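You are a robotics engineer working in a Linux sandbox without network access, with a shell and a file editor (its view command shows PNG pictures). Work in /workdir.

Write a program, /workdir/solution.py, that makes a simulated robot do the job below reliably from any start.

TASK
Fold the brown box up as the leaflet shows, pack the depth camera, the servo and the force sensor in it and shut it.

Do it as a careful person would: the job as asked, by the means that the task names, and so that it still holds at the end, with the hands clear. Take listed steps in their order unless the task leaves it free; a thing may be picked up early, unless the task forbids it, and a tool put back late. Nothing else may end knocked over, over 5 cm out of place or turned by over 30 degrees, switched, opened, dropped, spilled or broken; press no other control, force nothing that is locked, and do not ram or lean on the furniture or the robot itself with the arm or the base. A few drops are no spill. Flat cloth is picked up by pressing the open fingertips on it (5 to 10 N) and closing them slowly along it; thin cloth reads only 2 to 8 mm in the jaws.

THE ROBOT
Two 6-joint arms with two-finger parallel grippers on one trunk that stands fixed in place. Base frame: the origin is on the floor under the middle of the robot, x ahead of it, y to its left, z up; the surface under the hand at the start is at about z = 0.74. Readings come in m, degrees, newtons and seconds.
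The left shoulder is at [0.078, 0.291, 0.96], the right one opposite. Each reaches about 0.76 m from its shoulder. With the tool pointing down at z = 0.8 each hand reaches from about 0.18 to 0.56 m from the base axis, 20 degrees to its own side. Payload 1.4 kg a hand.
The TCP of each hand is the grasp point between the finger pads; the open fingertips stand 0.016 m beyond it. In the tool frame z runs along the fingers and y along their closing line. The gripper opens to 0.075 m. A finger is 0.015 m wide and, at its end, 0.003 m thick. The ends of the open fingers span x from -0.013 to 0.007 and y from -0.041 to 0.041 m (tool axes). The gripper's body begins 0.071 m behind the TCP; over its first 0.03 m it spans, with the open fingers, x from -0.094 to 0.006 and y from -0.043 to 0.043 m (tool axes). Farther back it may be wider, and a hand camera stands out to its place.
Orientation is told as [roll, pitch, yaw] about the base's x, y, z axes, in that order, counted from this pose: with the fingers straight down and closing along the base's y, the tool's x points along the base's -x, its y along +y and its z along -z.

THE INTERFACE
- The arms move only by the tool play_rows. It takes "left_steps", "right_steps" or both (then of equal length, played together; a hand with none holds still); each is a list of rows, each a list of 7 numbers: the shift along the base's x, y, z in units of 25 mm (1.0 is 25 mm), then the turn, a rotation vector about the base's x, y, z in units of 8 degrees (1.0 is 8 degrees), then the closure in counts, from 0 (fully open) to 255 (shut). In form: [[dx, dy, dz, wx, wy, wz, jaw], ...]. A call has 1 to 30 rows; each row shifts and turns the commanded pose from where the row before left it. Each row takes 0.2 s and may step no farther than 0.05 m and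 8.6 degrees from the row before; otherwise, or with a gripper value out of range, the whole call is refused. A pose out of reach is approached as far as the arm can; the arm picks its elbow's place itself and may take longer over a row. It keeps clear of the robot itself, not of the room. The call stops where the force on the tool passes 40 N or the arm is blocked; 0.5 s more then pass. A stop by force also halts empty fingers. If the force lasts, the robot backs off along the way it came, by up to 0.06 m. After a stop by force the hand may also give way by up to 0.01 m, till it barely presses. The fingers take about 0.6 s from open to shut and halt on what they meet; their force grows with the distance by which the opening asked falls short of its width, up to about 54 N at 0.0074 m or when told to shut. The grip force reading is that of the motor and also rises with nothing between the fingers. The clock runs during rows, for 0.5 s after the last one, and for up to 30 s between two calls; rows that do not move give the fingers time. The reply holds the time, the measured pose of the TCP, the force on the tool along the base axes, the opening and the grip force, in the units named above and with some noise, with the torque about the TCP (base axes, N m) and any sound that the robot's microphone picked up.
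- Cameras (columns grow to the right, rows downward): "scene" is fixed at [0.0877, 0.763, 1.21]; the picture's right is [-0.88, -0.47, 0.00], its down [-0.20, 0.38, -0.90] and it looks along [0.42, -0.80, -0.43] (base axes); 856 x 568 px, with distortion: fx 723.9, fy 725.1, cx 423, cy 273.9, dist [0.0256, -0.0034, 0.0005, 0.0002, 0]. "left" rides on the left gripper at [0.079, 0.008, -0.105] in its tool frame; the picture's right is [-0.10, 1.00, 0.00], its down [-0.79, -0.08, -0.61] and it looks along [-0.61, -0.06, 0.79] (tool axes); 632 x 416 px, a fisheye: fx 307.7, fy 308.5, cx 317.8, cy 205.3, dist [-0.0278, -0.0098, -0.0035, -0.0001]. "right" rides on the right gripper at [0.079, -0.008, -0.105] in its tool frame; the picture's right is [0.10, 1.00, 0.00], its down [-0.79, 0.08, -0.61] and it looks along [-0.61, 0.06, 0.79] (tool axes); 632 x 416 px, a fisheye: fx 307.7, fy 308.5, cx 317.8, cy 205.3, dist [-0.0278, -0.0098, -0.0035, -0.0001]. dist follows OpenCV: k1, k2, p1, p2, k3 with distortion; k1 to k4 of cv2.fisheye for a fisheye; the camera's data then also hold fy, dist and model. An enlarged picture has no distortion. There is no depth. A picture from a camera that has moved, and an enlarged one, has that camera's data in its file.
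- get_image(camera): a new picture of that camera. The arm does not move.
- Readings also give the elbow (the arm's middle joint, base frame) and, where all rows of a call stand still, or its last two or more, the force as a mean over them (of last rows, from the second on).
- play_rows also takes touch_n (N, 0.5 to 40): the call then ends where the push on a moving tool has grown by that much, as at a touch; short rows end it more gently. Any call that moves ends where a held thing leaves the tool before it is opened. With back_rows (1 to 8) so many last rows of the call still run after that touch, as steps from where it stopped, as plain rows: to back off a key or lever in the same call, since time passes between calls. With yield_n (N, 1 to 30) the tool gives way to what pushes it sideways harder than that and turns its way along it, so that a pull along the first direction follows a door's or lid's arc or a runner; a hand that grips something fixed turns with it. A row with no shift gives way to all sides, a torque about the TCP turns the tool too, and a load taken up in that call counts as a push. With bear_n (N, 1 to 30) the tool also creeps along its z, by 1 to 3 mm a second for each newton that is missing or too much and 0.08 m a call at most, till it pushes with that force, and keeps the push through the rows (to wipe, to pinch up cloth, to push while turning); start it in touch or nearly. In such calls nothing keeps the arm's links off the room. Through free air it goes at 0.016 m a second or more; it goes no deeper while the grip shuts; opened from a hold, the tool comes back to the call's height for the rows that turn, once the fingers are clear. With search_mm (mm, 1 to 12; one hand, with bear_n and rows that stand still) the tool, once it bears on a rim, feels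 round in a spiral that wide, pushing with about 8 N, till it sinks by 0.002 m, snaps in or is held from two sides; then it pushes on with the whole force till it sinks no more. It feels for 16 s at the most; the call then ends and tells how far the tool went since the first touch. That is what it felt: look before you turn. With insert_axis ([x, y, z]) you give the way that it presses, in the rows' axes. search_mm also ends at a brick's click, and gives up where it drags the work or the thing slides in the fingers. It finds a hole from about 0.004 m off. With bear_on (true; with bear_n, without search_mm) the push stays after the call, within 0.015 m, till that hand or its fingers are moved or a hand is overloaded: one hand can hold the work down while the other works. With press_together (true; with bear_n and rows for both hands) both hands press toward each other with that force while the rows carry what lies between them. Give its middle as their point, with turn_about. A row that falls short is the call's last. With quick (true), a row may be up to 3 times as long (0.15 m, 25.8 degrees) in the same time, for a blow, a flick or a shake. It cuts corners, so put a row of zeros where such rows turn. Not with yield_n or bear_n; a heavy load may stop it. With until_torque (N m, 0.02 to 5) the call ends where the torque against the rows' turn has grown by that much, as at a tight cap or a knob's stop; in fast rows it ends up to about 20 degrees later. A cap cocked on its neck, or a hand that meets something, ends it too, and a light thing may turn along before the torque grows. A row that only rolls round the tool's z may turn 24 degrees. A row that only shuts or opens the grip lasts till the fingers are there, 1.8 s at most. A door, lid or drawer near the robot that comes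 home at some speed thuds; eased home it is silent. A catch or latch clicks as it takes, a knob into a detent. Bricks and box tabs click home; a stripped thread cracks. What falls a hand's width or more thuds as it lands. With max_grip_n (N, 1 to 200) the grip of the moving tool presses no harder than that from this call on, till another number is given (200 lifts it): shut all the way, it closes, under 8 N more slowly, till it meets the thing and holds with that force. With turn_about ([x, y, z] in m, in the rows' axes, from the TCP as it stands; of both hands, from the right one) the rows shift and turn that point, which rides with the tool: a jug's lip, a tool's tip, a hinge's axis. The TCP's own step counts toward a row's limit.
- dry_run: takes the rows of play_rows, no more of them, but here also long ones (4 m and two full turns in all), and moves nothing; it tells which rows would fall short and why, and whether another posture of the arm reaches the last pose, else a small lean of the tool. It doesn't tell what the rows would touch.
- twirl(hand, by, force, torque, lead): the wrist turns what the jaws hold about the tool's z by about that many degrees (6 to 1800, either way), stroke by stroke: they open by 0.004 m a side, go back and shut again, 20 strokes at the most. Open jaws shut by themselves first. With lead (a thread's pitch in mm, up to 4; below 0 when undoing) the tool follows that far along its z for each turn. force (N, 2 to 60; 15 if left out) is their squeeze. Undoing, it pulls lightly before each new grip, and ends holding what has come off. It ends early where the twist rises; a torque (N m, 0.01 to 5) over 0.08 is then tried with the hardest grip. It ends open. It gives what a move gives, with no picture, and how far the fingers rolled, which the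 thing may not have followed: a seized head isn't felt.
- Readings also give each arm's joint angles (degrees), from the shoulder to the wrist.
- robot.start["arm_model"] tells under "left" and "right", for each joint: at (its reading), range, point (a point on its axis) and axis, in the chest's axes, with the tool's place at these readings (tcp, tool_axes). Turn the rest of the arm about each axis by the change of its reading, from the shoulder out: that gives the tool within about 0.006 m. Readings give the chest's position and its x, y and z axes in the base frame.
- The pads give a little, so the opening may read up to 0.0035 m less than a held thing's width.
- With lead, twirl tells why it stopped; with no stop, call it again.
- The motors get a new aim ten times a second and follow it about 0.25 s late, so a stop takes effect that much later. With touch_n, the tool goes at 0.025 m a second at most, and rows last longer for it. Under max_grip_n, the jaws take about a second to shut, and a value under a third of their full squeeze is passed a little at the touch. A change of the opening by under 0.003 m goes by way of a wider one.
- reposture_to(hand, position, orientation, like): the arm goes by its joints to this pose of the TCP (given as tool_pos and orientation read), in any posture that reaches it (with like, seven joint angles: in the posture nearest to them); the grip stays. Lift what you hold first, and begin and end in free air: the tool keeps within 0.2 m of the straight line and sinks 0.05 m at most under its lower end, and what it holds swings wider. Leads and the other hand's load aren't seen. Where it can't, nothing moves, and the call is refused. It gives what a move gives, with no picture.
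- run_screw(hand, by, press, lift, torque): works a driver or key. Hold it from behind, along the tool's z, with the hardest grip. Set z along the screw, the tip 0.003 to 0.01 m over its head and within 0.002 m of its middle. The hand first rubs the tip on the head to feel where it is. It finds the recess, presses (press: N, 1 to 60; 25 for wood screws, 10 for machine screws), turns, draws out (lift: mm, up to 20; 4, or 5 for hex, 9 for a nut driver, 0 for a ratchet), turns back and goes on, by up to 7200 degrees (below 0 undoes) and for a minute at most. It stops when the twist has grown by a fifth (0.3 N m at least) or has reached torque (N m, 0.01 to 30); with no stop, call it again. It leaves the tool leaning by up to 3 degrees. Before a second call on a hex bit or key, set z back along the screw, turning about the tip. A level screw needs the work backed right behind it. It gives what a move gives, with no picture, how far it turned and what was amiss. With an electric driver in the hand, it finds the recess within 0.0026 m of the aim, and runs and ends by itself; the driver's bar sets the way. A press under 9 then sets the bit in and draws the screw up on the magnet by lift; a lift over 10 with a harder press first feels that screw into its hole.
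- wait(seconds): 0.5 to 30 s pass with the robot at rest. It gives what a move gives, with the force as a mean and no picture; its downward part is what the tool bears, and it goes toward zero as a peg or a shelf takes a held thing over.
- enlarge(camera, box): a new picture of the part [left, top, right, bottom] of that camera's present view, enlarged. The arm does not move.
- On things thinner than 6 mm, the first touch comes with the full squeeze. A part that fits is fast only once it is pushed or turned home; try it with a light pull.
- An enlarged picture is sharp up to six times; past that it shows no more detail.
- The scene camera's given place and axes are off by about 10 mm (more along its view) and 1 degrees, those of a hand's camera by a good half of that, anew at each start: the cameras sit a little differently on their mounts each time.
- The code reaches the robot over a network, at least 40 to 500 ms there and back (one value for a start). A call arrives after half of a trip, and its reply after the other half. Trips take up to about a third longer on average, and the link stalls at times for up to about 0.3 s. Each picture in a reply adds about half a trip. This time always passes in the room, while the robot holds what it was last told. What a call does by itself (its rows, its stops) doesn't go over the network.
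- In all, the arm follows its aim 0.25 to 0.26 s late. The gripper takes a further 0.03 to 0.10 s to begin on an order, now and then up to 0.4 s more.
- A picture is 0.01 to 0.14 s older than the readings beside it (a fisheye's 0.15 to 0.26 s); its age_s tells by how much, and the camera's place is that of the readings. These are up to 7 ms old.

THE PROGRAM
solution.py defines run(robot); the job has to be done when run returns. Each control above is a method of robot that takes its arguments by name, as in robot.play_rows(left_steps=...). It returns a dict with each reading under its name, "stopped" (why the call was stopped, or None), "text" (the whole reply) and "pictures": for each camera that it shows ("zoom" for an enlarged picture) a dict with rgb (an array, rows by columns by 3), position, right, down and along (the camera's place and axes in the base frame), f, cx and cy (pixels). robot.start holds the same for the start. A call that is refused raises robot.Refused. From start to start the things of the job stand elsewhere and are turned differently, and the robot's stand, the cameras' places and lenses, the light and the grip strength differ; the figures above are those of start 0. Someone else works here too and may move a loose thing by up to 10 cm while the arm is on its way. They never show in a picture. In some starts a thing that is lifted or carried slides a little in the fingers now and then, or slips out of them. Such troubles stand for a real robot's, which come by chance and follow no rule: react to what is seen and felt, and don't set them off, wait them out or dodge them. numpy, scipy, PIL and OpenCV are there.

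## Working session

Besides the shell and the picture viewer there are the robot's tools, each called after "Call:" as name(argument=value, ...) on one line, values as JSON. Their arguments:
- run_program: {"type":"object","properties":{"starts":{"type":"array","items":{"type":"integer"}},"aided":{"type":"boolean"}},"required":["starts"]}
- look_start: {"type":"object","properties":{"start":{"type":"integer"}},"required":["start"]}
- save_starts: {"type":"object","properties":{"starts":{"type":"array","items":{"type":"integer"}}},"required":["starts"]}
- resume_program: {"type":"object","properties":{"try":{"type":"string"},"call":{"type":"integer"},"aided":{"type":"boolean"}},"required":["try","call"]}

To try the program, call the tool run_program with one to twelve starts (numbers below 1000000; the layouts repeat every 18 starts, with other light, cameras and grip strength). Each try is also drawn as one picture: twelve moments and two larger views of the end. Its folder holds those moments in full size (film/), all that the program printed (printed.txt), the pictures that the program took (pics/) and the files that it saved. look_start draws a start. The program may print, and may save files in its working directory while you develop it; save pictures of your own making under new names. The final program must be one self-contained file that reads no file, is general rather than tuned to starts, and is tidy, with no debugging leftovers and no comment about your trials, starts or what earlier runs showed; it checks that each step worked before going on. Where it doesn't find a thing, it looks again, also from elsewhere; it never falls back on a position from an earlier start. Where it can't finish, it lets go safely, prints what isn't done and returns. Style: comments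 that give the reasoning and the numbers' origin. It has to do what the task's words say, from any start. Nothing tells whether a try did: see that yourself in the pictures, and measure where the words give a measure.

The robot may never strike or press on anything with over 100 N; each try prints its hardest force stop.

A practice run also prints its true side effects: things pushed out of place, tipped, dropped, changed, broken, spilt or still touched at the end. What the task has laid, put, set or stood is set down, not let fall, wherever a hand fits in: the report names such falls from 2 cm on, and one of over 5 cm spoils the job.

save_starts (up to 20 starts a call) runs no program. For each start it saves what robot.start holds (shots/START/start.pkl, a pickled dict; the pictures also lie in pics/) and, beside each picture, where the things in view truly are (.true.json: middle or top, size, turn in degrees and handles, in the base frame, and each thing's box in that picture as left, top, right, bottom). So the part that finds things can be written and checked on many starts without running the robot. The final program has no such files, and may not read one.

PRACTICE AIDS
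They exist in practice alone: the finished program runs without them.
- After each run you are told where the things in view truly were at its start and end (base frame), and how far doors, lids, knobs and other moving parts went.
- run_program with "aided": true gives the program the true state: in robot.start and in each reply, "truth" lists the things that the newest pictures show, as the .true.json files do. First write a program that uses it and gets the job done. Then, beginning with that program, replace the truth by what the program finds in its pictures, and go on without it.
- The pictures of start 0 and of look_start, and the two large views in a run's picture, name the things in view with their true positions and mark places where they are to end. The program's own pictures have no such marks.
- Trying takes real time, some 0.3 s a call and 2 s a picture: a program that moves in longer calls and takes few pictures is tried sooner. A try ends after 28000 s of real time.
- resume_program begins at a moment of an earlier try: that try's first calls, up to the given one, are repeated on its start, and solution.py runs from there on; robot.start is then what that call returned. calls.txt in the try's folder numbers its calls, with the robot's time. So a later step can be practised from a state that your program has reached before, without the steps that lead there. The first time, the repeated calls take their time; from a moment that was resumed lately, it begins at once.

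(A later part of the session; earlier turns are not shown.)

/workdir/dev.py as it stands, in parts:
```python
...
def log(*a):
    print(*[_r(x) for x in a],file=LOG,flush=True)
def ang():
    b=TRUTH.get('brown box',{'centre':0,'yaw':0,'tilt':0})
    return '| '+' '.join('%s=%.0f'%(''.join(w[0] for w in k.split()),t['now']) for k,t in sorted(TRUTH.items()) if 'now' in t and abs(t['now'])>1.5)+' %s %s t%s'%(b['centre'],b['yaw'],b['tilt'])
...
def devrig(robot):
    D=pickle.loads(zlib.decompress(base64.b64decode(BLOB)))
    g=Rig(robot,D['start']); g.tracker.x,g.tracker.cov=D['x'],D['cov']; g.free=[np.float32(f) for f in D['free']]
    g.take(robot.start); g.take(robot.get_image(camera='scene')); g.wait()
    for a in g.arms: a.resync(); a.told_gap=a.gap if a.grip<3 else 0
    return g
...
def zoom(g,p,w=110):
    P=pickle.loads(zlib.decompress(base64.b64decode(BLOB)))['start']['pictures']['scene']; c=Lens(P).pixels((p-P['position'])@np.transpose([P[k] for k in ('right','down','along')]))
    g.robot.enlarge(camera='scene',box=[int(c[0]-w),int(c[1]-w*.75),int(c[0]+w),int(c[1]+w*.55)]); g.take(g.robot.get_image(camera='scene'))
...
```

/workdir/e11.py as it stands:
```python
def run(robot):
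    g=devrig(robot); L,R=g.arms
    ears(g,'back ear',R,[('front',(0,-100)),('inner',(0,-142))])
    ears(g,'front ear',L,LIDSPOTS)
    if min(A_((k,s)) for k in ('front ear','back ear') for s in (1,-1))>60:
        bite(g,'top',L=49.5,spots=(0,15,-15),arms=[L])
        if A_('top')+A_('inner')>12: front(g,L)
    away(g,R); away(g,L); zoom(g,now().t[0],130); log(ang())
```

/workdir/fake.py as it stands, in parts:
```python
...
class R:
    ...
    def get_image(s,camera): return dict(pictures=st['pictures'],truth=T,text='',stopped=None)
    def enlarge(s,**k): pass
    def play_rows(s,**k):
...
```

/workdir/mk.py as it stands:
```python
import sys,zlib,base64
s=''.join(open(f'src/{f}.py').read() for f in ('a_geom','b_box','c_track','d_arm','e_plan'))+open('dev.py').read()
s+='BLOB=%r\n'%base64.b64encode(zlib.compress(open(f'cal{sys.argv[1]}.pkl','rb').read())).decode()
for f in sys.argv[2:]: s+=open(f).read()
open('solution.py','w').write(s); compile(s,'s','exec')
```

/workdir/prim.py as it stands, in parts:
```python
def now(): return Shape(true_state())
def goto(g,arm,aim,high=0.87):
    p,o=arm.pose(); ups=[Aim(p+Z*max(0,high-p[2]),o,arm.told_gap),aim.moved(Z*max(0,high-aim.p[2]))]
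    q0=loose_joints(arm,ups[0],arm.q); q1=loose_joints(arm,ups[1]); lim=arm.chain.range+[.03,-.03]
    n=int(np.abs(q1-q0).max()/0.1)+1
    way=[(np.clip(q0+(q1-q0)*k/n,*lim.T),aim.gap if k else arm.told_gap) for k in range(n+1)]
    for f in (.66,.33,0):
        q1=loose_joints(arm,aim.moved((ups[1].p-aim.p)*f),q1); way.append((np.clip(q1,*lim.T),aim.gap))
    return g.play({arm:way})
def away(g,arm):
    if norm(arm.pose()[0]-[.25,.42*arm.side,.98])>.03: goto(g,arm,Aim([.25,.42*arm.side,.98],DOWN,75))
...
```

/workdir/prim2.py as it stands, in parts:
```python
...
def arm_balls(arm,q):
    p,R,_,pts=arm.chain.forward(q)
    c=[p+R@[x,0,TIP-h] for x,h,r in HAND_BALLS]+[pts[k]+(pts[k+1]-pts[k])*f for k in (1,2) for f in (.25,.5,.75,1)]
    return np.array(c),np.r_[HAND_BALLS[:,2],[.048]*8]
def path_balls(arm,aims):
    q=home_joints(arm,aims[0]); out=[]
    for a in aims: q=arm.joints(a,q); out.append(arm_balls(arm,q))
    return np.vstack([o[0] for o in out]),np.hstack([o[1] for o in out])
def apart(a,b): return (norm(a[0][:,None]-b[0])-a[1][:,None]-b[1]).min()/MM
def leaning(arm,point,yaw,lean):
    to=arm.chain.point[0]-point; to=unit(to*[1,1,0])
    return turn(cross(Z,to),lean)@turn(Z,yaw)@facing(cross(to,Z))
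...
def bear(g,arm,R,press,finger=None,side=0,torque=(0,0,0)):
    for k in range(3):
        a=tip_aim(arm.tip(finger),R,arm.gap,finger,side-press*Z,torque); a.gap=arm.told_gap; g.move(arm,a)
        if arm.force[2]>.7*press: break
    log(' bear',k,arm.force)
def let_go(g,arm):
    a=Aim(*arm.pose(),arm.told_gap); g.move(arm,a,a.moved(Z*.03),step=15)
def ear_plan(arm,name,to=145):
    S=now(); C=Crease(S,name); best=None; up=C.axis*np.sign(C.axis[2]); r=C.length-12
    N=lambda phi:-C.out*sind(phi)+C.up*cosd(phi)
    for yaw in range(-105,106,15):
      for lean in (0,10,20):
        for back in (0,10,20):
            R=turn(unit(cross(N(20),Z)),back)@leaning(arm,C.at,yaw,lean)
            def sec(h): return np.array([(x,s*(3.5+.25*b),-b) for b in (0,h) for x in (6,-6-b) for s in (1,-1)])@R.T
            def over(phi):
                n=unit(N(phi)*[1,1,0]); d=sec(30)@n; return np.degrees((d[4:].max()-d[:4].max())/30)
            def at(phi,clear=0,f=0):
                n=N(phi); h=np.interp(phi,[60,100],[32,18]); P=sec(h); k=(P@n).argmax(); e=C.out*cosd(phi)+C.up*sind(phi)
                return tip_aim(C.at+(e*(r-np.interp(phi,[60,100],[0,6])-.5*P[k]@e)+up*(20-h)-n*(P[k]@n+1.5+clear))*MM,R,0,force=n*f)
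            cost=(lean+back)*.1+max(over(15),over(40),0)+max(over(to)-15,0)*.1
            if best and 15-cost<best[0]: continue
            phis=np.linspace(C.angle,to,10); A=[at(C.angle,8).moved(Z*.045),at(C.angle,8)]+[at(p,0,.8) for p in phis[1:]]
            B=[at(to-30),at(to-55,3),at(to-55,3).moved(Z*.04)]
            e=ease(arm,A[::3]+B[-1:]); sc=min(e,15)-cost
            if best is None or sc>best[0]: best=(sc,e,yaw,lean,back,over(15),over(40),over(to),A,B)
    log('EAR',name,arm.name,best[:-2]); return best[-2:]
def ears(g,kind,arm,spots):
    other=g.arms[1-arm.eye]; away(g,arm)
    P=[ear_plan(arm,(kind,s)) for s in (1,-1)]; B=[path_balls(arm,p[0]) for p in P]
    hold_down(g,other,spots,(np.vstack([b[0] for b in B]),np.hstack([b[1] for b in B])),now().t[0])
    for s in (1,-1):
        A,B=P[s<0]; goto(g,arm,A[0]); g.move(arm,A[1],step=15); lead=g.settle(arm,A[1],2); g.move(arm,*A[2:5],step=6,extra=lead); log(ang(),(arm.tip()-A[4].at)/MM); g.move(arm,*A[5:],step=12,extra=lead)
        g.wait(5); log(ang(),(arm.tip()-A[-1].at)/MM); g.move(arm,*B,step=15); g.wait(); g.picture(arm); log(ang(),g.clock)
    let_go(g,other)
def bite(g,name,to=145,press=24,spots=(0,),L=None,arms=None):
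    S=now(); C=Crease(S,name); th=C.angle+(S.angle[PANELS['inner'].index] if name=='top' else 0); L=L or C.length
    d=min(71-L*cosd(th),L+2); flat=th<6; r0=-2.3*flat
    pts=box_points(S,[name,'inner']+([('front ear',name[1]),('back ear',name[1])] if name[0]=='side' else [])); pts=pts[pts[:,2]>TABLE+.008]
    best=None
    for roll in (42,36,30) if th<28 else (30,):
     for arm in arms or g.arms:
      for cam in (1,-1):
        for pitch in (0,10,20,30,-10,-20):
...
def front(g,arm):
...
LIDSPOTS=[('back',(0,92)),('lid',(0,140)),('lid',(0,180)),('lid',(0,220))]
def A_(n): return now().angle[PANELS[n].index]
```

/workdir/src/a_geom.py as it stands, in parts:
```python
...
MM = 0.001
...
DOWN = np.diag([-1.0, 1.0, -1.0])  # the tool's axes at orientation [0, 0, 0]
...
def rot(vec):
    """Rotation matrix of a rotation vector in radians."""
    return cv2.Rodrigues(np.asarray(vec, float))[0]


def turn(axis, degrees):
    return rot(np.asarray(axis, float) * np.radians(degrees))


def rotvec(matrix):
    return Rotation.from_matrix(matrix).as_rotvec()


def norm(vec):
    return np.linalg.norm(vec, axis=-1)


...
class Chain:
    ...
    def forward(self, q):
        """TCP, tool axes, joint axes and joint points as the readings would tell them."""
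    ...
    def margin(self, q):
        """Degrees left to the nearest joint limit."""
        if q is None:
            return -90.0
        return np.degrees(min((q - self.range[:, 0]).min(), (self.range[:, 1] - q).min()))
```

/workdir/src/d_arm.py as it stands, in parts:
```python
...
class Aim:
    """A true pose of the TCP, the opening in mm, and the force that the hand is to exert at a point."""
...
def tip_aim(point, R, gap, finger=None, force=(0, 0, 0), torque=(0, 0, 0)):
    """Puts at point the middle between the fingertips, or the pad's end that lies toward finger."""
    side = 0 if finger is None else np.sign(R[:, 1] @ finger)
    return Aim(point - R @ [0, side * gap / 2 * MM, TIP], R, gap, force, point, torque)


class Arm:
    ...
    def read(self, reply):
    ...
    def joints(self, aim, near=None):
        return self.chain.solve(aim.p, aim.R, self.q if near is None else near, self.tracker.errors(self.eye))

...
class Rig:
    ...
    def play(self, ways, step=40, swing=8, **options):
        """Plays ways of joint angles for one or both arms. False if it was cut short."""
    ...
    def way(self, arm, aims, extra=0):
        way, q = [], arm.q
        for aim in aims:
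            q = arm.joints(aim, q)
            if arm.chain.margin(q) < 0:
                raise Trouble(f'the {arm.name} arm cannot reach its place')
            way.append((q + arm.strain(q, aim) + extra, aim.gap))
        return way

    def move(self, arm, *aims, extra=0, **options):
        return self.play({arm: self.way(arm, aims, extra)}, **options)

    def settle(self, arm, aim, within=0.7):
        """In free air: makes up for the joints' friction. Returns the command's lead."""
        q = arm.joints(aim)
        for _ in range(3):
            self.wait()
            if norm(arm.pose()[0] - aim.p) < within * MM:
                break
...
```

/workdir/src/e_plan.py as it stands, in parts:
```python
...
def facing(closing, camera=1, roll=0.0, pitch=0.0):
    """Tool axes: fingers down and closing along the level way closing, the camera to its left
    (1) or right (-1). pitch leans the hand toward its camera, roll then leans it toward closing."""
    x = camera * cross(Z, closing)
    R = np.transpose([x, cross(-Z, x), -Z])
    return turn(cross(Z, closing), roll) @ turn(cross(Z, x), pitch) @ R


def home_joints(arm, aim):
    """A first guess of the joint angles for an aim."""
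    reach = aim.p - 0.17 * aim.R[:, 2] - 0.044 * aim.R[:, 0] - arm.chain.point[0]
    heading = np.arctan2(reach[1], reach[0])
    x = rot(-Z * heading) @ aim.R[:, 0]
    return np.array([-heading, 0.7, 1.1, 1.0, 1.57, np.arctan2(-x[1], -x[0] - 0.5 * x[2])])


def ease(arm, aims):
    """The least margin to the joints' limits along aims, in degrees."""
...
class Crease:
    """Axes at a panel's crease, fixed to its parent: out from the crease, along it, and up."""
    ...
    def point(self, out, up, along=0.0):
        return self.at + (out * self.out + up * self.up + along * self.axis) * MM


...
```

```bash
cd /workdir && sed -i 's/e=ease(arm,A\[::3\]+B\[-1:\]); sc=min(e,15)-cost/e=ease(arm,A[::3]+B[-1:]); sc=min(e,15)*.4-cost-40*(e<2)/; s/if best and 15-cost<best\[0\]/if best and 6-cost<best[0]/' prim2.py && python3 mk.py 6 prim.py prim2.py e11.py && python3 fake.py 6 021 && grep EAR /tmp/fk/log.txt
```

```text
ok 132.19999999999993
EAR ['back ear', 1] right [3.6, 32.2, -75, 0, 20, -3.8, -6.0, 19.3]
EAR ['back ear', -1] right [-9.2, 18.4, -30, 10, 0, 12.8, 10.4, 29.2]
EAR ['front ear', 1] left [1.7, 14.5, -105, 10, 0, -2.2, 0.1, 45.9]
EAR ['front ear', -1] left [3.6, 15.8, 105, 0, 10, -2.9, -8.3, 29.5]
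```

```bash
cd /workdir && sed -i 's/for lean in (0,10,20):/for lean in (0,4,10,20):/' prim2.py && python3 mk.py 6 prim.py prim2.py e11.py && python3 fake.py 6 021 && grep EAR /tmp/fk/log.txt
```

```text
ok 132.59999999999994
EAR ['back ear', 1] right [4.1, 34.5, -90, 4, 10, -0.2, -1.5, 19.9]
EAR ['back ear', -1] right [-9.2, 18.4, -30, 10, 0, 12.8, 10.4, 29.2]
EAR ['front ear', 1] left [1.7, 14.5, -105, 10, 0, -2.2, 0.1, 45.9]
EAR ['front ear', -1] left [3.6, 15.8, 105, 0, 10, -2.9, -8.3, 29.5]
```

Call:
resume_program(try="021_start6", call=103, aided=true)

```text
start 6: the program ran to its end; ended at 390 s after 69 calls; force stops 0; side effects: none; picture: runs/023_start6/film.png
truly, at the start (base frame, m): brown box middle [0.382, -0.057, 0.741], turned -156.0 degrees; depth camera middle [0.273, -0.378, 0.75], turned -25.0 degrees; brown box inside top [0.382, -0.059, 0.743], turned -156.0 degrees; servo middle [0.338, 0.31, 0.75], turned -15.0 degrees; force sensor middle [0.208, 0.145, 0.749], turned -21.0 degrees; brown box right back ear middle [0.316, -0.188, 0.741], turned to 0.0 degrees (shut 90.0, open 0.0); brown box right lid wing middle [0.362, -0.265, 0.741], turned to 0.0 degrees (shut 90.0, open 0.0); brown box back wall middle [0.42, -0.141, 0.741], turned to -0.0 degrees (shut 90.0, open 0.0); brown box right side middle [0.278, -0.105, 0.741], turned to 0.0 degrees (shut 90.0, open 0.0); brown box lid middle [0.455, -0.22, 0.741], turned to -0.0 degrees (shut 90.0, open 0.0); brown box inner wall middle [0.323, 0.073, 0.741], turned to 0.0 degrees (shut 90.0, open 0.0); brown box lid flap middle [0.489, -0.295, 0.741], turned to 0.0 degrees (shut 90.0, open 0.0); brown box wall top middle [0.333, 0.05, 0.741], turned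 to -0.0 degrees (shut 90.0, open 0.0); brown box front wall middle [0.344, 0.026, 0.741], turned to -0.0 degrees (shut 90.0, open 0.0); brown box right front ear middle [0.239, -0.019, 0.741], turned to -0.0 degrees (shut 90.0, open 0.0); brown box left back ear middle [0.523, -0.094, 0.741], turned to 0.0 degrees (shut 90.0, open 0.0)
truly, at the end (base frame, m): brown box middle [0.379, -0.066, 0.742], turned -155.0 degrees; depth camera middle [0.273, -0.378, 0.75], turned -25.0 degrees; brown box inside top [0.38, -0.067, 0.743], turned -155.0 degrees; servo middle [0.338, 0.31, 0.75], turned -15.0 degrees; force sensor middle [0.208, 0.145, 0.749], turned -21.0 degrees; brown box right lid wing middle [0.36, -0.273, 0.742], turned to 0.1 degrees (shut 90.0, open 0.0); brown box right back ear middle [0.341, -0.16, 0.77], turned to 80.1 degrees (shut 90.0, open 0.0); brown box lid flap middle [0.488, -0.302, 0.742], turned to 0.0 degrees (shut 90.0, open 0.0); brown box lid middle [0.454, -0.228, 0.741], turned to 0.0 degrees (shut 90.0, open 0.0); brown box right side middle [0.29, -0.107, 0.763], turned to 72.5 degrees (shut 90.0, open 0.0); brown box back wall middle [0.418, -0.149, 0.742], turned to -0.1 degrees (shut 90.0, open 0.0); brown box inner wall middle [0.32, 0.064, 0.742], turned to -0.0 degrees (shut 90.0, open 0.0); brown box left back ear middle [0.477, -0.1, 0.77], turned to 76.4 degrees (shut 90.0, open 0.0); brown box wall top middle [0.33, 0.041, 0.742], turned to 1.3 degrees (shut 90.0, open 0.0)
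truly, parts that move: brown box right back ear turns from 90 (shut) to 0 (open) degrees: 0 at the start, 0 to 137.9 on the way, 80.1 at the end; brown box right lid wing turns from 90 (shut) to 0 (open) degrees: 0 at the start, 0 to 0.1 on the way, 0.1 at the end; brown box back wall turns from 90 (shut) to 0 (open) degrees: -0 at the start, -2.9 to 0.4 on the way, -0.1 at the end; brown box right side turns from 90 (shut) to 0 (open) degrees: 0 at the start, 0 to 85.1 on the way, 72.5 at the end; brown box lid turns from 90 (shut) to 0 (open) degrees: -0 at the start, -0.1 to 1.8 on the way, 0 at the end; brown box inner wall turns from 90 (shut) to 0 (open) degrees: 0 at the start, 0 to 0 on the way, -0 at the end; brown box lid flap turns from 90 (shut) to 0 (open) degrees: 0 at the start, 0 to 0 on the way, 0 at the end; brown box wall top turns from 90 (shut) to 0 (open) degrees: -0 at the start, -0 to 1.7 on the way, 1.3 at the end
```

```bash
cd /workdir; cut -c1-230 runs/023_start6/log.txt
```

```text
EAR ['back ear', 1] right [4.1, 34.5, -90, 4, 10, -0.2, -1.5, 19.9]
EAR ['back ear', -1] right [-9.2, 18.4, -30, 10, 0, 12.8, 10.4, 29.2]
HOLD left [6.5, 60.3, 41.8, 'front', [0, -100], 45, 15]
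 bear 0 [0.3, 0.7, 23.9]
| lbe=-9 lfe=-9 ls=85 rbe=44 rs=85 [0.379, -0.066, 0.742] -155.0 t0 [1.5, 2.2, -0.2]
| lbe=-9 lfe=-9 ls=85 rbe=138 rs=72 [0.379, -0.066, 0.742] -155.0 t0 [-2.4, 0.8, -2.4]
| lbe=-9 lfe=-9 ls=85 rbe=80 rs=72 [0.379, -0.066, 0.742] -155.0 t0 269.4
| bw=-3 lbe=28 lfe=-9 ls=99 l=2 rbe=80 rs=72 [0.379, -0.066, 0.743] -155.0 t1 [2.2, 1.8, -3.5]
| lbe=132 lfe=-9 ls=83 l=2 rbe=80 rs=72 wt=2 [0.379, -0.066, 0.742] -155.0 t1 [3.8, -1.0, -1.4]
| lbe=76 lfe=-9 ls=76 rbe=80 rs=72 wt=2 [0.379, -0.066, 0.742] -155.0 t0 294.8
EAR ['front ear', 1] left [1.9, 15.2, -105, 10, 0, -2.2, 0.1, 44.9]
EAR ['front ear', -1] left [3.7, 16.1, 105, 0, 10, -2.9, -8.4, 28.3]
HOLD right [6.4, 38.3, 61.5, 'lid', [0, 140], 0, 0]
 bear 2 [-6.1, -0.9, 12.5]
TEXT None ["left hand out of reach, approached as far as the arm can: row 10 (row 10: the arm would meet the robot's body; short by 0.019 m and 0.0 degrees)"]
TEXT None ["left hand out of reach, approached as far as the arm can: row 1 (row 1: the arm would meet the robot's body; short by 0.014 m and 0.0 degrees)"]
TEXT None ["left hand out of reach, approached as far as the arm can: row 1 (row 1: the arm would meet the robot's body; short by 0.029 m and 3.0 degrees)"]
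TEXT None ["left hand out of reach, approached as far as the arm can: row 1 (row 1: the arm would meet the robot's body; short by 0.03 m and 3.0 degrees)"]
TEXT None ["left hand out of reach, approached as far as the arm can: row 1 (row 1: the arm would meet the robot's body; short by 0.03 m and 3.0 degrees)"]
| lbe=76 lfe=-9 ls=76 rbe=80 rs=72 [0.379, -0.066, 0.742] -155.0 t0 [3.4, 2.9, 64.3]
| lbe=76 lfe=-9 ls=76 rbe=80 rs=72 [0.379, -0.066, 0.742] -155.0 t0 [-3.0, 8.0, 76.7]
| lbe=76 lfe=-9 ls=76 rbe=80 rs=72 [0.379, -0.066, 0.742] -155.0 t0 343.4
| lbe=76 lfe=39 ls=84 rbe=80 rs=72 [0.379, -0.066, 0.742] -155.0 t1 [-2.0, -0.1, -1.8]
| lbe=76 lfe=136 ls=72 rbe=80 rs=72 [0.379, -0.066, 0.742] -155.0 t0 [1.7, -1.5, 2.3]
| lbe=76 lfe=79 ls=72 rbe=80 rs=72 [0.379, -0.066, 0.742] -155.0 t0 376.1
| lbe=76 lfe=79 ls=72 rbe=80 rs=72 [0.379, -0.066, 0.742] -155.0 t0
```

```bash
cd /workdir
grep -n "" runs/023_start6/calls.txt | sed -n '128,142p' | tr '\n' ';'; python3 - <<'E'
s=open('prim.py').read()
s=s[:s.index("def bite")]
s=s.replace("def goto(g,arm,aim,high=0.87):","def route(arm,aim,high=0.87):").replace("    return g.play({arm:way})\n","""    return way
def goto(g,arm,aim,high=0.87): return g.play({arm:route(arm,aim,high)})
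def can(g,arm,aims):
    way=route(arm,aims[0]); way=way[::-max(1,len(way)//12+1)][::-1]
    for a in aims[1:]: way.append((arm.joints(a,way[-1][0]),a.gap))
    keep=arm.told_p,arm.told_R,arm.told_q,arm.told_gap
    rows=arm.rows(way,1e4,1e3); arm.told_p,arm.told_R,arm.told_q,arm.told_gap=keep
    r=g.robot.dry_run(**{arm.name+'_steps':rows[:30]}); ok='meet' not in r['text']
    if not ok or not hasattr(g,'dry'): log('DRY',r['text'][:200] if hasattr(g,'dry') else r); g.dry=1
    return ok
""")
open('prim.py','w').write(s)
s=open('prim2.py').read()
s=s.replace("side-press*Z,torque)","side-press*(1+.3*k)*Z,torque)")
s=s.replace("            if best and 6-cost<best[0]: continue\n","            if cost>20: continue\n").replace("best=None; up=C.axis","opts=[]; up=C.axis")
s=s.replace("            if best is None or sc>best[0]: best=(sc,e,yaw,lean,back,over(15),over(40),over(to),A,B)\n","            if e>2: b=body(arm,A[::3]); opts.append((sc+min(b-25,0)*.5,e,b,yaw,lean,back,over(15),over(40),over(to),A,B))\n    best=next(o for o in sorted(opts,key=lambda o:-o[0]) if not g or can(g,arm,o[-2]+o[-1]) or log(o[:6]))\n")
s=s.replace("def ear_plan(arm,name,to=145)","def ear_plan(arm,name,g=None,to=150)").replace("A,B=P[s<0];","A,B=ear_plan(arm,(kind,s),g);")
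s=s.replace("    let_go(g,other)\n","    if kind=='front ear':\n        for s in (-1,1): nudge(g,arm,s)\n    let_go(g,other)\n")
s+='''def body(arm,aims):
    c,r=path_balls(arm,aims); use=np.arange(len(r))%16<8; d=np.maximum(np.c_[c[:,0]-.14,c[:,2]-.9],0)
    return (norm(d)-r)[use].min()/MM
def nudge(g,arm,s):
    S=now(); C=Crease(S,('side',s)); al=-35*np.sign(C.axis@S.R[0][:,1]); opts=[]
    for cam in (1,-1):
        for pitch in (0,10,20,-10):
            for roll in (0,-10):
                R=facing(C.out,cam,roll,pitch); A=[tip_aim(C.point(o,z,al),R,50,C.out) for o,z in ((28,60),(28,30),(-2,30),(20,32),(20,65))]; e=ease(arm,A)
                if e>2: opts.append((min(e,12)-abs(pitch)*.2+roll*.2+min(body(arm,A)-25,0),A))
    A=next(o for o in sorted(opts,key=lambda o:-o[0]) if can(g,arm,o[1]))[1]
    goto(g,arm,A[0]); g.move(arm,*A[1:3],step=10); log(ang()); g.move(arm,*A[3:],step=12); log(ang())
'''
open('prim2.py','w').write(s)
s=open('fake.py').read().replace("    def enlarge","    def dry_run(s,**k): return dict(text='')\n    def enlarge"); open('fake.py','w').write(s)
E
sed -i "/ears(g,'back ear'/d" e11.py; python3 mk.py 6 prim.py prim2.py e11.py && time python3 fake.py 6 021 && grep EAR /tmp/fk/log.txt
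```

```text
128:128 291.4 s wait;129:129 293.5 s play_rows;130:130 294.8 s wait;131:131 295.1 s get_image;132:132 297.0 s play_rows;133:133 302.3 s play_rows;134:134 305.7 s play_rows;135:135 307.0 s play_rows;136:136 308.0 s play_rows;137:137 309.0 s play_rows;138:138 310.0 s play_rows;139:139 316.8 s play_rows;140:140 319.7 s play_rows;141:141 320.7 s play_rows;142:142 322.0 s wait;ok 87.4
EAR ['front ear', 1] left [-21.9, 42.2, -15.2, -30, 20, 10, -2.8, 1.0, 53.1]
EAR ['front ear', -1] left [3.0, 15.8, 205.5, 105, 0, 10, -2.9, -8.3, 34.7]
EAR ['front ear', 1] left [-21.9, 42.2, -15.2, -30, 20, 10, -2.8, 1.0, 53.1]
EAR ['front ear', -1] left [3.0, 15.8, 205.5, 105, 0, 10, -2.9, -8.3, 34.7]
real	0m5.076s
user	0m5.116s
sys	0m0.076s
```

```bash
cd /workdir && cat > e11.py <<'E'
def run(robot):
    g=devrig(robot); L,R=g.arms
    try:
        ears(g,'front ear',L,LIDSPOTS)
        if min(A_((k,s)) for k in ('front ear','back ear') for s in (1,-1))>60:
            bite(g,'top',L=49.5,spots=(0,15,-15),arms=[L])
            if A_('top')+A_('inner')>12: front(g,L)
    except Exception as e: log('EXC',repr(e))
    away(g,R); away(g,L); zoom(g,now().t[0],130); log(ang())
    rng=np.random.default_rng(0); out=[]
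    for mode in (0,1):
        goto(g,L,Aim([.36,.12+.15*mode,.84],DOWN,0))
        if mode: goto(g,R,Aim([.38,-.14,.84],turn(Z,-30)@DOWN,0))
        n=0
        while n<130:
            p=np.array([rng.uniform(.17,.3),rng.uniform(-.05,.35),rng.uniform(.745,.82)]) if not mode else np.array([rng.uniform(.27,.5),rng.uniform(-.1,.08),rng.uniform(.78,.9)])
            a=tip_aim(p,rot(np.r_[rng.normal(0,.25,2),0])@leaning(L,p,rng.uniform(-105,105),0),0); q=L.joints(a,home_joints(L,a))
            if L.chain.margin(q)<5: continue
            d=apart(arm_balls(L,q),arm_balls(R,R.q)) if mode else body(L,[a])
            if not -40<d<40: continue
            pp,RR=L.chain.forward(q)[:2]; n+=1
            r=robot.dry_run(left_steps=[[*(pp-L.told_p)/.025,*np.degrees(rotvec(RR@L.told_R.T))/8,255]]); out.append((mode,q,R.q,d,r['text']))
    pickle.dump(out,open('dry.pkl','wb'))
E
python3 mk.py 6 prim.py prim2.py e11.py && python3 fake.py 6 021
```

```text
ok 98.4
```

Call:
resume_program(try="023_start6", call=132, aided=true)

```text
start 6: the program ran to its end; ended at 424 s after 343 calls; force stops 0; side effects: none; picture: runs/024_start6/film.png
truly, at the start (base frame, m): brown box middle [0.382, -0.057, 0.741], turned -156.0 degrees; depth camera middle [0.273, -0.378, 0.75], turned -25.0 degrees; brown box inside top [0.382, -0.059, 0.743], turned -156.0 degrees; servo middle [0.338, 0.31, 0.75], turned -15.0 degrees; force sensor middle [0.208, 0.145, 0.749], turned -21.0 degrees; brown box right back ear middle [0.316, -0.188, 0.741], turned to 0.0 degrees (shut 90.0, open 0.0); brown box right lid wing middle [0.362, -0.265, 0.741], turned to 0.0 degrees (shut 90.0, open 0.0); brown box back wall middle [0.42, -0.141, 0.741], turned to -0.0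 degrees (shut 90.0, open 0.0); brown box right side middle [0.278, -0.105, 0.741], turned to 0.0 degrees (shut 90.0, open 0.0); brown box lid middle [0.455, -0.22, 0.741], turned to -0.0 degrees (shut 90.0, open 0.0); brown box inner wall middle [0.323, 0.073, 0.741], turned to 0.0 degrees (shut 90.0, open 0.0); brown box lid flap middle [0.489, -0.295, 0.741], turned to 0.0 degrees (shut 90.0, open 0.0); brown box wall top middle [0.333, 0.05, 0.741], turned to -0.0 degrees (shut 90.0, open 0.0); brown box front wall middle [0.344, 0.026, 0.741], turned to -0.0 degrees (shut 90.0, open 0.0); brown box right front ear middle [0.239, -0.019, 0.741], turned to -0.0 degrees (shut 90.0, open 0.0); brown box left back ear middle [0.523, -0.094, 0.741], turned to 0.0 degrees (shut 90.0, open 0.0)
truly, at the end (base frame, m): brown box middle [0.379, -0.066, 0.742], turned -155.0 degrees; depth camera middle [0.273, -0.378, 0.75], turned -25.0 degrees; brown box inside top [0.38, -0.067, 0.743], turned -155.0 degrees; servo middle [0.338, 0.31, 0.75], turned -15.0 degrees; force sensor middle [0.208, 0.145, 0.749], turned -21.0 degrees; brown box right back ear middle [0.341, -0.16, 0.77], turned to 80.1 degrees (shut 90.0, open 0.0); brown box back wall middle [0.418, -0.149, 0.742], turned to -0.1 degrees (shut 90.0, open 0.0); brown box right side middle [0.29, -0.107, 0.763], turned to 72.5 degrees (shut 90.0, open 0.0); brown box left back ear middle [0.476, -0.1, 0.769], turned to 76.5 degrees (shut 90.0, open 0.0); brown box lid middle [0.454, -0.228, 0.741], turned to 0.1 degrees (shut 90.0, open 0.0); brown box left side middle [0.468, -0.025, 0.763], turned to 75.8 degrees (shut 90.0, open 0.0); brown box right lid wing middle [0.36, -0.273, 0.742], turned to 0.1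 degrees (shut 90.0, open 0.0); brown box right front ear middle [0.251, -0.021, 0.763], turned to 0.3 degrees (shut 90.0, open 0.0); brown box front wall middle [0.341, 0.018, 0.742], turned to 0.1 degrees (shut 90.0, open 0.0); brown box left lid wing middle [0.549, -0.187, 0.742], turned to 0.1 degrees (shut 90.0, open 0.0); brown box wall top middle [0.33, 0.041, 0.742], turned to 1.3 degrees (shut 90.0, open 0.0)
truly, parts that move: brown box right back ear turns from 90 (shut) to 0 (open) degrees: 0 at the start, 0 to 137.9 on the way, 80.1 at the end; brown box right lid wing turns from 90 (shut) to 0 (open) degrees: 0 at the start, 0 to 0.1 on the way, 0.1 at the end; brown box back wall turns from 90 (shut) to 0 (open) degrees: -0 at the start, -2.9 to -0 on the way, -0.1 at the end; brown box right side turns from 90 (shut) to 0 (open) degrees: 0 at the start, 0 to 85.1 on the way, 72.5 at the end; brown box lid turns from 90 (shut) to 0 (open) degrees: -0 at the start, -0.1 to 1.8 on the way, 0.1 at the end; brown box inner wall turns from 90 (shut) to 0 (open) degrees: 0 at the start, 0 to 0 on the way, -0 at the end; brown box lid flap turns from 90 (shut) to 0 (open) degrees: 0 at the start, 0 to 0 on the way, 0 at the end; brown box wall top turns from 90 (shut) to 0 (open) degrees: -0 at the start, -0 to 1.7 on the way, 1.3 at the end
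```

```bash
cd /workdir; sed 's/lbe=.. //; s/rbe=.. //' runs/024_start6/log.txt | cut -c1-330
```

```text
EAR ['front ear', 1] left [-24.9, 41.8, -20.6, -30, 20, 10, -2.8, 1.4, 52.8]
EAR ['front ear', -1] left [3.1, 16.1, 211.0, 105, 0, 10, -2.9, -8.4, 33.6]
HOLD right [6.4, 38.3, 59.2, 'lid', [0, 140], 0, 0]
 bear 1 [-3.3, -1.4, 19.3]
DRY {'stopped': None, 'text': "left hand would fall short: row 10, 11, 12, 13, 14, 15, 16 (row 10: the arm would meet the robot's body; short by 0.004 m and 0.0 degrees; another posture of the arm reaches the last pose)", 'left hand would fall short': "row 10, 11, 12, 13, 14, 15, 16 (row 10: the arm would meet the robot's body; 
[-24.9, 41.8, -20.6, -30, 20, 10]
DRY left hand would fall short: row 10, 11, 12, 13, 14, 15, 16 (row 10: the arm would meet the robot's body; short by 0.006 m and 1.0 degrees; another posture of the arm reaches the last pose)
[-25.4, 56.2, -24.8, -45, 10, 10]
DRY left hand would fall short: row 10, 11, 12, 13, 14, 15, 16 (row 10: the arm would meet the robot's body; short by 0.004 m and 1.0 degrees; another posture of the arm reaches the last pose)
[-25.9, 49.8, -20.3, -45, 4, 10]
DRY left hand would fall short: row 11, 12, 13, 14, 15 (row 11: the arm would meet the robot's body; short by 0.046 m and 0.0 degrees; another posture of the arm reaches the last pose)
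[-26.9, 51.5, -12.0, -45, 10, 0]
DRY left hand would fall short: row 11, 12, 13, 14, 15 (row 11: the arm would meet the robot's body; short by 0.045 m and 0.0 degrees; another posture of the arm reaches the last pose)
[-27.3, 48.7, -19.0, -45, 20, 0]
DRY left hand would fall short: row 11, 12, 13, 14, 15, 16, 17, 18, 19 (row 11: the arm would meet the robot's body; short by 0.007 m and 1.0 degrees; another posture of the arm reaches the last pose)
[-27.5, 49.3, -25.1, -30, 10, 20]
DRY left hand would fall short: row 10, 11, 12, 13, 14, 15, 16 (row 10: the arm would meet the robot's body; short by 0.004 m and 1.0 degrees; another posture of the arm reaches the last pose)
[-27.6, 43.8, -17.3, -45, 0, 10]
DRY left hand would fall short: row 11, 12, 13, 14, 15 (row 11: the arm would meet the robot's body; short by 0.045 m and 0.0 degrees; another posture of the arm reaches the last pose)
[-27.8, 42.6, -7.8, -45, 4, 0]
DRY left hand would fall short: row 11, 12, 13, 14, 15, 16, 17, 18, 19, 20, 21, 22, 23, 24 (row 11: the arm would meet the robot's body; short by 0.01 m and 1.0 degrees; another posture of the arm reaches
[-28.1, 50.3, -28.2, -45, 0, 20]
DRY left hand would fall short: row 11, 12, 13, 14, 15 (row 11: the arm would meet the robot's body; short by 0.043 m and 0.0 degrees; another posture of the arm reaches the last pose)
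[-28.3, 45.5, -6.9, -30, 20, 0]
DRY left hand would fall short: row 10, 11, 12, 13, 14, 15, 16, 17, 18, 19, 20, 21, 22, 23 (row 10: the arm would meet the robot's body; short by 0.006 m and 1.0 degrees; another posture of the arm reache
[-28.6, 39.0, -27.0, -15, 20, 20]
DRY left hand would fall short: row 11, 12, 13, 14, 15, 16, 17, 18, 19, 20, 21, 22, 23 (row 11: the arm would meet the robot's body; short by 0.033 m and 0.0 degrees; another posture of the arm reaches th
[-28.9, 15.4, -35.8, -105, 10, 0]
DRY left hand would fall short: row 10, 11, 12, 13, 14, 15, 16, 17, 18, 19, 20, 21, 22, 23 (row 10: the arm would meet the robot's body; short by 0.007 m and 1.0 degrees; another posture of the arm reache
[-29.3, 50.5, -30.6, -60, 4, 10]
DRY left hand would fall short: row 10, 11, 12, 13, 14, 15, 16, 17 (row 10: the arm would meet the robot's body; short by 0.006 m and 1.0 degrees; another posture of the arm reaches the last pose)
[-29.6, 45.1, -32.0, -45, 20, 10]
DRY left hand would fall short: row 11, 12, 13, 14, 15, 16, 17, 18, 19, 20, 21, 22, 23, 24 (row 11: the arm would meet the robot's body; short by 0.011 m and 1.0 degrees; another posture of the arm reache
[-29.9, 56.5, -31.4, -45, 4, 20]
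DRY left hand would fall short: row 10, 11, 12, 13, 14, 15, 16 (row 10: the arm would meet the robot's body; short by 0.004 m and 1.0 degrees; another posture of the arm reaches the last pose)
[-30.1, 52.2, -22.5, -60, 10, 0]
DRY left hand would fall short: row 10, 11, 12, 13, 14, 15, 16, 17, 18, 19, 20, 21, 22, 23 (row 10: the arm would meet the robot's body; short by 0.008 m and 1.0 degrees; another posture of the arm reache
[-30.4, 53.6, -34.9, -60, 10, 10]
DRY left hand would fall short: row 10, 11, 12, 13, 14, 15, 16 (row 10: the arm would meet the robot's body; short by 0.007 m and 1.0 degrees; another posture of the arm reaches the last pose)
[-30.5, 46.0, -29.5, -60, 20, 0]
DRY left hand would fall short: row 11, 12, 13, 14, 15, 16 (row 11: the arm would meet the robot's body; short by 0.044 m and 0.0 degrees; another posture of the arm reaches the last pose)
[-30.5, 52.5, -13.0, -30, 10, 10]
DRY left hand would fall short: row 10, 11, 12, 13, 14, 15, 16, 17, 18, 19, 20, 21, 22, 23 (row 10: the arm would meet the robot's body; short by 0.007 m and 1.0 degrees; another posture of the arm reache
[-30.6, 44.5, -27.6, -60, 0, 10]
DRY left hand would fall short: row 10, 11, 12, 13, 14, 15, 16, 17 (row 10: the arm would meet the robot's body; short by 0.004 m and 0.0 degrees; another posture of the arm reaches the last pose)
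[-31.0, 55.7, -20.2, -30, 4, 20]
DRY left hand would fall short: row 11, 12, 13, 14, 15, 16, 17, 18 (row 11: the arm would meet the robot's body; short by 0.027 m and 0.0 degrees; another posture of the arm reaches the last pose)
[-31.1, 15.2, -32.2, -105, 4, 0]
DRY left hand would fall short: row 11, 12, 13, 14, 15 (row 11: the arm would meet the robot's body; short by 0.046 m and 0.0 degrees; another posture of the arm reaches the last pose)
[-31.2, 43.2, -18.3, -60, 4, 0]
DRY left hand would fall short: row 11, 12, 13, 14, 15, 16, 17, 18, 19, 20, 21, 22, 23, 24 (row 11: the arm would meet the robot's body; short by 0.011 m and 1.0 degrees; another posture of the arm reache
[-31.4, 38.8, -32.9, -30, 20, 20]
DRY left hand would fall short: row 10, 11, 12, 13, 14, 15, 16, 17, 18, 19, 20, 21, 22, 23 (row 10: the arm would meet the robot's body; short by 0.007 m and 1.0 degrees; another posture of the arm reache
[-31.9, 43.1, -37.6, -75, 20, 0]
DRY left hand would fall short: row 11, 12, 13, 14, 15, 16, 17 (row 11: the arm would meet the robot's body; short by 0.046 m and 0.0 degrees; another posture of the arm reaches the last pose)
[-32.1, 43.8, -30.8, -75, 10, 0]
DRY left hand would fall short: row 10, 11, 12, 13, 14, 15, 16, 17, 18, 19, 20, 21, 22, 23 (row 10: the arm would meet the robot's body; short by 0.007 m and 1.0 degrees; another posture of the arm reache
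[-32.1, 46.8, -38.5, -75, 4, 10]
DRY left hand would fall short: row 11, 12, 13, 14, 15, 16, 17, 18, 19, 20, 21, 22, 23 (row 11: the arm would meet the robot's body; short by 0.043 m and 0.0 degrees; another posture of the arm reaches th
[-32.2, 15.7, -41.6, -105, 20, 0]
DRY left hand would fall short: row 11, 12, 13, 14, 15, 16, 17, 18 (row 11: the arm would meet the robot's body; short by 0.042 m and 0.0 degrees; another posture of the arm reaches the last pose)
[-32.4, 29.3, -36.2, -90, 10, 0]
DRY left hand would fall short: row 11, 12, 13, 14, 15, 16, 17, 18, 19, 20, 21, 22, 23 (row 11: the arm would meet the robot's body; short by 0.033 m and 0.0 degrees; another posture of the arm reaches th
[-32.5, 18.6, -41.3, -105, 0, 10]
DRY left hand would fall short: row 11, 12, 13, 14, 15 (row 11: the arm would meet the robot's body; short by 0.044 m and 0.0 degrees; another posture of the arm reaches the last pose)
[-32.5, 37.3, -15.5, -60, 0, 0]
DRY left hand would fall short: row 11, 12, 13, 14, 15, 16, 17, 18 (row 11: the arm would meet the robot's body; short by 0.023 m and 0.0 degrees; another posture of the arm reaches the last pose)
[-32.6, 15.1, -29.6, -105, 0, 0]
DRY left hand would fall short: row 11, 12, 13, 14, 15, 16, 17, 18, 19, 20, 21, 22, 23, 24 (row 11: the arm would meet the robot's body; short by 0.011 m and 1.0 degrees; another posture of the arm reache
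[-32.6, 53.3, -36.1, -45, 10, 20]
DRY left hand would fall short: row 11, 12, 13, 14, 15, 16 (row 11: the arm would meet the robot's body; short by 0.042 m and 0.0 degrees; another posture of the arm reaches the last pose)
[-32.8, 42.0, -14.1, -15, 20, 10]
DRY left hand would fall short: row 11, 12, 13, 14, 15, 16, 17, 18, 19, 20, 21, 22, 23, 24 (row 11: the arm would meet the robot's body; short by 0.014 m and 2.0 degrees; another posture of the arm reache
[-32.9, 51.1, -38.2, -60, 0, 20]
DRY left hand would fall short: row 11, 12, 13, 14, 15, 16 (row 11: the arm would meet the robot's body; short by 0.045 m and 0.0 degrees; another posture of the arm reaches the last pose)
[-33.1, 49.6, -16.8, -30, 0, 20]
DRY left hand would fall short: row 10, 11, 12, 13, 14, 15, 16, 17, 18, 19, 20, 21, 22, 23 (row 10: the arm would meet the robot's body; short by 0.006 m and 1.0 degrees; another posture of the arm reache
[-33.3, 29.6, -42.8, -90, 20, 0]
DRY left hand would fall short: row 10, 11, 12, 13, 14, 15, 16, 17, 18, 19, 20, 21, 22, 23 (row 10: the arm would meet the robot's body; short by 0.004 m and 1.0 degrees; another posture of the arm reache
[-33.5, 45.3, -35.7, -75, 0, 10]
DRY left hand would fall short: row 11, 12, 13, 14, 15, 16, 17, 18, 19, 20, 21, 22, 23 (row 11: the arm would meet the robot's body; short by 0.041 m and 0.0 degrees; another posture of the arm reaches th
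[-33.8, 32.8, -41.0, -90, 0, 10]
DRY left hand would fall short: row 12, 13, 14, 15, 16, 17, 18, 19, 20, 21, 22, 23, 24 (row 12: the arm would meet the robot's body; short by 0.037 m and 0.0 degrees; another posture of the arm reaches th
[-33.9, 18.1, -43.7, -105, 4, 10]
DRY left hand would fall short: row 11, 12, 13, 14, 15, 16 (row 11: the arm would meet the robot's body; short by 0.044 m and 0.0 degrees; another posture of the arm reaches the last pose)
[-34.1, 43.7, -26.5, -75, 4, 0]
DRY left hand would fall short: row 11, 12, 13, 14, 15, 16, 17, 18, 19, 20, 21, 22, 23, 24 (row 11: the arm would meet the robot's body; short by 0.012 m and 2.0 degrees; another posture of the arm reache
[-34.3, 42.8, -41.6, -60, 20, 10]
DRY left hand would fall short: row 11, 12, 13, 14, 15, 16, 17, 18, 19, 20, 21, 22, 23, 24 (row 11: the arm would meet the robot's body; short by 0.009 m and 2.0 degrees; another posture of the arm reache
[-34.4, 46.0, -42.6, -75, 10, 10]
DRY left hand would fall short: row 12, 13, 14, 15, 16, 17, 18, 19, 20, 21, 22, 23, 24 (row 12: the arm would meet the robot's body; short by 0.045 m and 0.0 degrees; another posture of the arm reaches th
[-34.4, 32.4, -43.7, -90, 4, 10]
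DRY left hand would fall short: row 11, 12, 13, 14, 15, 16, 17 (row 11: the arm would meet the robot's body; short by 0.036 m and 0.0 degrees; another posture of the arm reaches the last pose)
[-34.4, 29.2, -31.9, -90, 4, 0]
DRY left hand would fall short: row 11, 12, 13, 14, 15, 16, 17, 18, 19, 20, 21, 22, 23, 24 (row 11: the arm would meet the robot's body; short by 0.015 m and 2.0 degrees; another posture of the arm reache
[-34.7, 57.4, -41.1, -60, 4, 20]
DRY left hand would fall short: row 11, 12, 13, 14, 15, 16 (row 11: the arm would meet the robot's body; short by 0.042 m and 0.0 degrees; another posture of the arm reaches the last pose)
[-35.3, 37.9, -23.7, -75, 0, 0]
DRY left hand would fall short: row 11, 12, 13, 14, 15, 16, 17 (row 11: the arm would meet the robot's body; short by 0.034 m and 0.0 degrees; another posture of the arm reaches the last pose)
[-35.7, 29.1, -29.0, -90, 0, 0]
DRY left hand would fall short: row 12, 13, 14, 15, 16, 17, 18, 19, 20, 21, 22, 23, 24, 25 (row 12: the arm would meet the robot's body; short by 0.042 m and 0.0 degrees; another posture of the arm reache
[-35.9, 17.4, -47.1, -105, 10, 10]
DRY left hand would fall short: row 11, 12, 13, 14, 15, 16, 17, 18, 19, 20, 21, 22, 23, 24 (row 11: the arm would meet the robot's body; short by 0.007 m and 1.0 degrees; another posture of the arm reache
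[-36.7, 31.6, -47.5, -90, 10, 10]
DRY left hand would fall short: row 11, 12, 13, 14, 15, 16, 17 (row 11: the arm would meet the robot's body; short by 0.045 m and 0.0 degrees; another posture of the arm reaches the last pose)
[-36.7, 49.5, -22.4, -15, 10, 20]
DRY left hand would fall short: row 11, 12, 13, 14, 15, 16, 17, 18, 19, 20, 21, 22, 23, 24 (row 11: the arm would meet the robot's body; short by 0.012 m and 2.0 degrees; another posture of the arm reache
[-36.8, 41.0, -43.3, -45, 20, 20]
DRY left hand would fall short: row 11, 12, 13, 14, 15, 16, 17, 18, 19, 20, 21, 22, 23, 24, 25 (row 11: the arm would meet the robot's body; short by 0.012 m and 2.0 degrees; another posture of the arm re
[-36.9, 50.5, -45.9, -75, 0, 20]
DRY left hand would fall short: row 10, 11, 12, 13, 14, 15, 16, 17 (row 10: the arm would meet the robot's body; short by 0.008 m and 1.0 degrees; another posture of the arm reaches the last pose)
[-36.9, 38.8, -28.0, 0, 20, 20]
DRY left hand would fall short: row 11, 12, 13, 14, 15, 16, 17, 18, 19, 20, 21, 22, 23, 24, 25 (row 11: the arm would meet the robot's body; short by 0.016 m and 2.0 degrees; another posture of the arm re
[-37.1, 51.0, -45.4, -60, 10, 20]
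DRY left hand would fall short: row 11, 12, 13, 14, 15, 16, 17, 18, 19, 20, 21, 22, 23, 24 (row 11: the arm would meet the robot's body; short by 0.015 m and 2.0 degrees; another posture of the arm reache
[-38.0, 40.1, -48.9, -75, 20, 10]
DRY left hand would fall short: row 11, 12, 13, 14, 15, 16, 17, 18, 19, 20, 21, 22, 23, 24, 25 (row 11: the arm would meet the robot's body; short by 0.015 m and 2.0 degrees; another posture of the arm re
[-38.5, 49.4, -48.6, -75, 4, 20]
DRY left hand would fall short: row 12, 13, 14, 15, 16, 17, 18, 19, 20, 21, 22, 23, 24, 25 (row 12: the arm would meet the robot's body; short by 0.041 m and 0.0 degrees; no clear posture reaches the last
[-38.8, 21.6, -51.0, -105, 0, 20]
DRY left hand would fall short: row 11, 12, 13, 14, 15, 16, 17, 18, 19, 20, 21, 22, 23, 24, 25 (row 11: the arm would meet the robot's body; short by 0.01 m and 2.0 degrees; no clear posture reaches the l
[-39.0, 16.0, -52.1, -105, 20, 10]
DRY left hand would fall short: row 11, 12, 13, 14, 15, 16, 17, 18, 19, 20, 21, 22, 23, 24, 25 (row 11: the arm would meet the robot's body; short by 0.008 m and 1.0 degrees; another posture of the arm re
[-39.2, 36.1, -50.8, -90, 0, 20]
DRY left hand would fall short: row 11, 12, 13, 14, 15, 16, 17, 18, 19, 20, 21, 22, 23, 24, 25 (row 11: the arm would meet the robot's body; short by 0.015 m and 3.0 degrees; no clear posture reaches the 
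[-40.0, 31.2, -53.2, -90, 20, 10]
DRY left hand would fall short: row 12, 13, 14, 15, 16, 17, 18, 19, 20, 21, 22, 23, 24, 25 (row 12: the arm would meet the robot's body; short by 0.045 m and 1.0 degrees; no clear posture reaches the last
[-40.1, 20.5, -53.2, -105, 4, 20]
DRY left hand would fall short: row 11, 12, 13, 14, 15, 16, 17, 18, 19, 20, 21, 22, 23, 24, 25 (row 11: the arm would meet the robot's body; short by 0.011 m and 2.0 degrees; another posture of the arm re
[-40.5, 35.0, -53.0, -90, 4, 20]
DRY left hand would fall short: row 11, 12, 13, 14, 15, 16, 17, 18, 19, 20, 21, 22, 23, 24, 25 (row 11: the arm would meet the robot's body; short by 0.018 m and 3.0 degrees; no clear posture reaches the 
[-40.8, 47.6, -52.4, -75, 10, 20]
DRY left hand would fall short: row 11, 12, 13, 14, 15, 16, 17, 18, 19, 20, 21, 22, 23, 24, 25 (row 11: the arm would meet the robot's body; short by 0.02 m and 3.0 degrees; no clear posture reaches the l
[-40.9, 39.1, -51.8, -60, 20, 20]
DRY left hand would fall short: row 11, 12, 13, 14, 15, 16, 17, 18, 19, 20, 21, 22, 23, 24, 25 (row 11: the arm would meet the robot's body; short by 0.016 m and 3.0 degrees; no clear posture reaches the 
[-43.1, 33.2, -57.4, -90, 10, 20]
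DRY left hand would fall short: row 11, 12, 13, 14, 15, 16, 17, 18, 19, 20, 21, 22, 23, 24, 25 (row 11: the arm would meet the robot's body; short by 0.012 m and 2.0 degrees; no clear posture reaches the 
[-43.8, 18.7, -59.9, -105, 10, 20]
DRY left hand would fall short: row 8, 9, 10, 11, 12, 13, 14, 15, 16, 17, 18, 19, 20, 21 (row 8: the arm would meet the robot's body; short by 0.063 m and 0.0 degrees; no clear posture reaches the last po
[-44.1, 36.8, -57.9, -75, 20, 20]
DRY left hand would fall short: row 8, 9, 10, 11, 12, 13, 14, 15, 16, 17, 18, 19, 20, 21 (row 8: the arm would meet the robot's body; short by 0.063 m and 0.0 degrees; no clear posture reaches the last po
[-46.3, 15.3, -64.0, -105, 20, 20]
DRY left hand would fall short: row 8, 9, 10, 11, 12, 13, 14, 15, 16, 17, 18, 19, 20, 21 (row 8: the arm would meet the robot's body; short by 0.064 m and 0.0 degrees; no clear posture reaches the last po
[-46.8, 30.6, -63.8, -90, 20, 20]
EXC StopIteration()
| lfe=-9 ls=76 rs=72 [0.379, -0.066, 0.742] -155.0 t0
```

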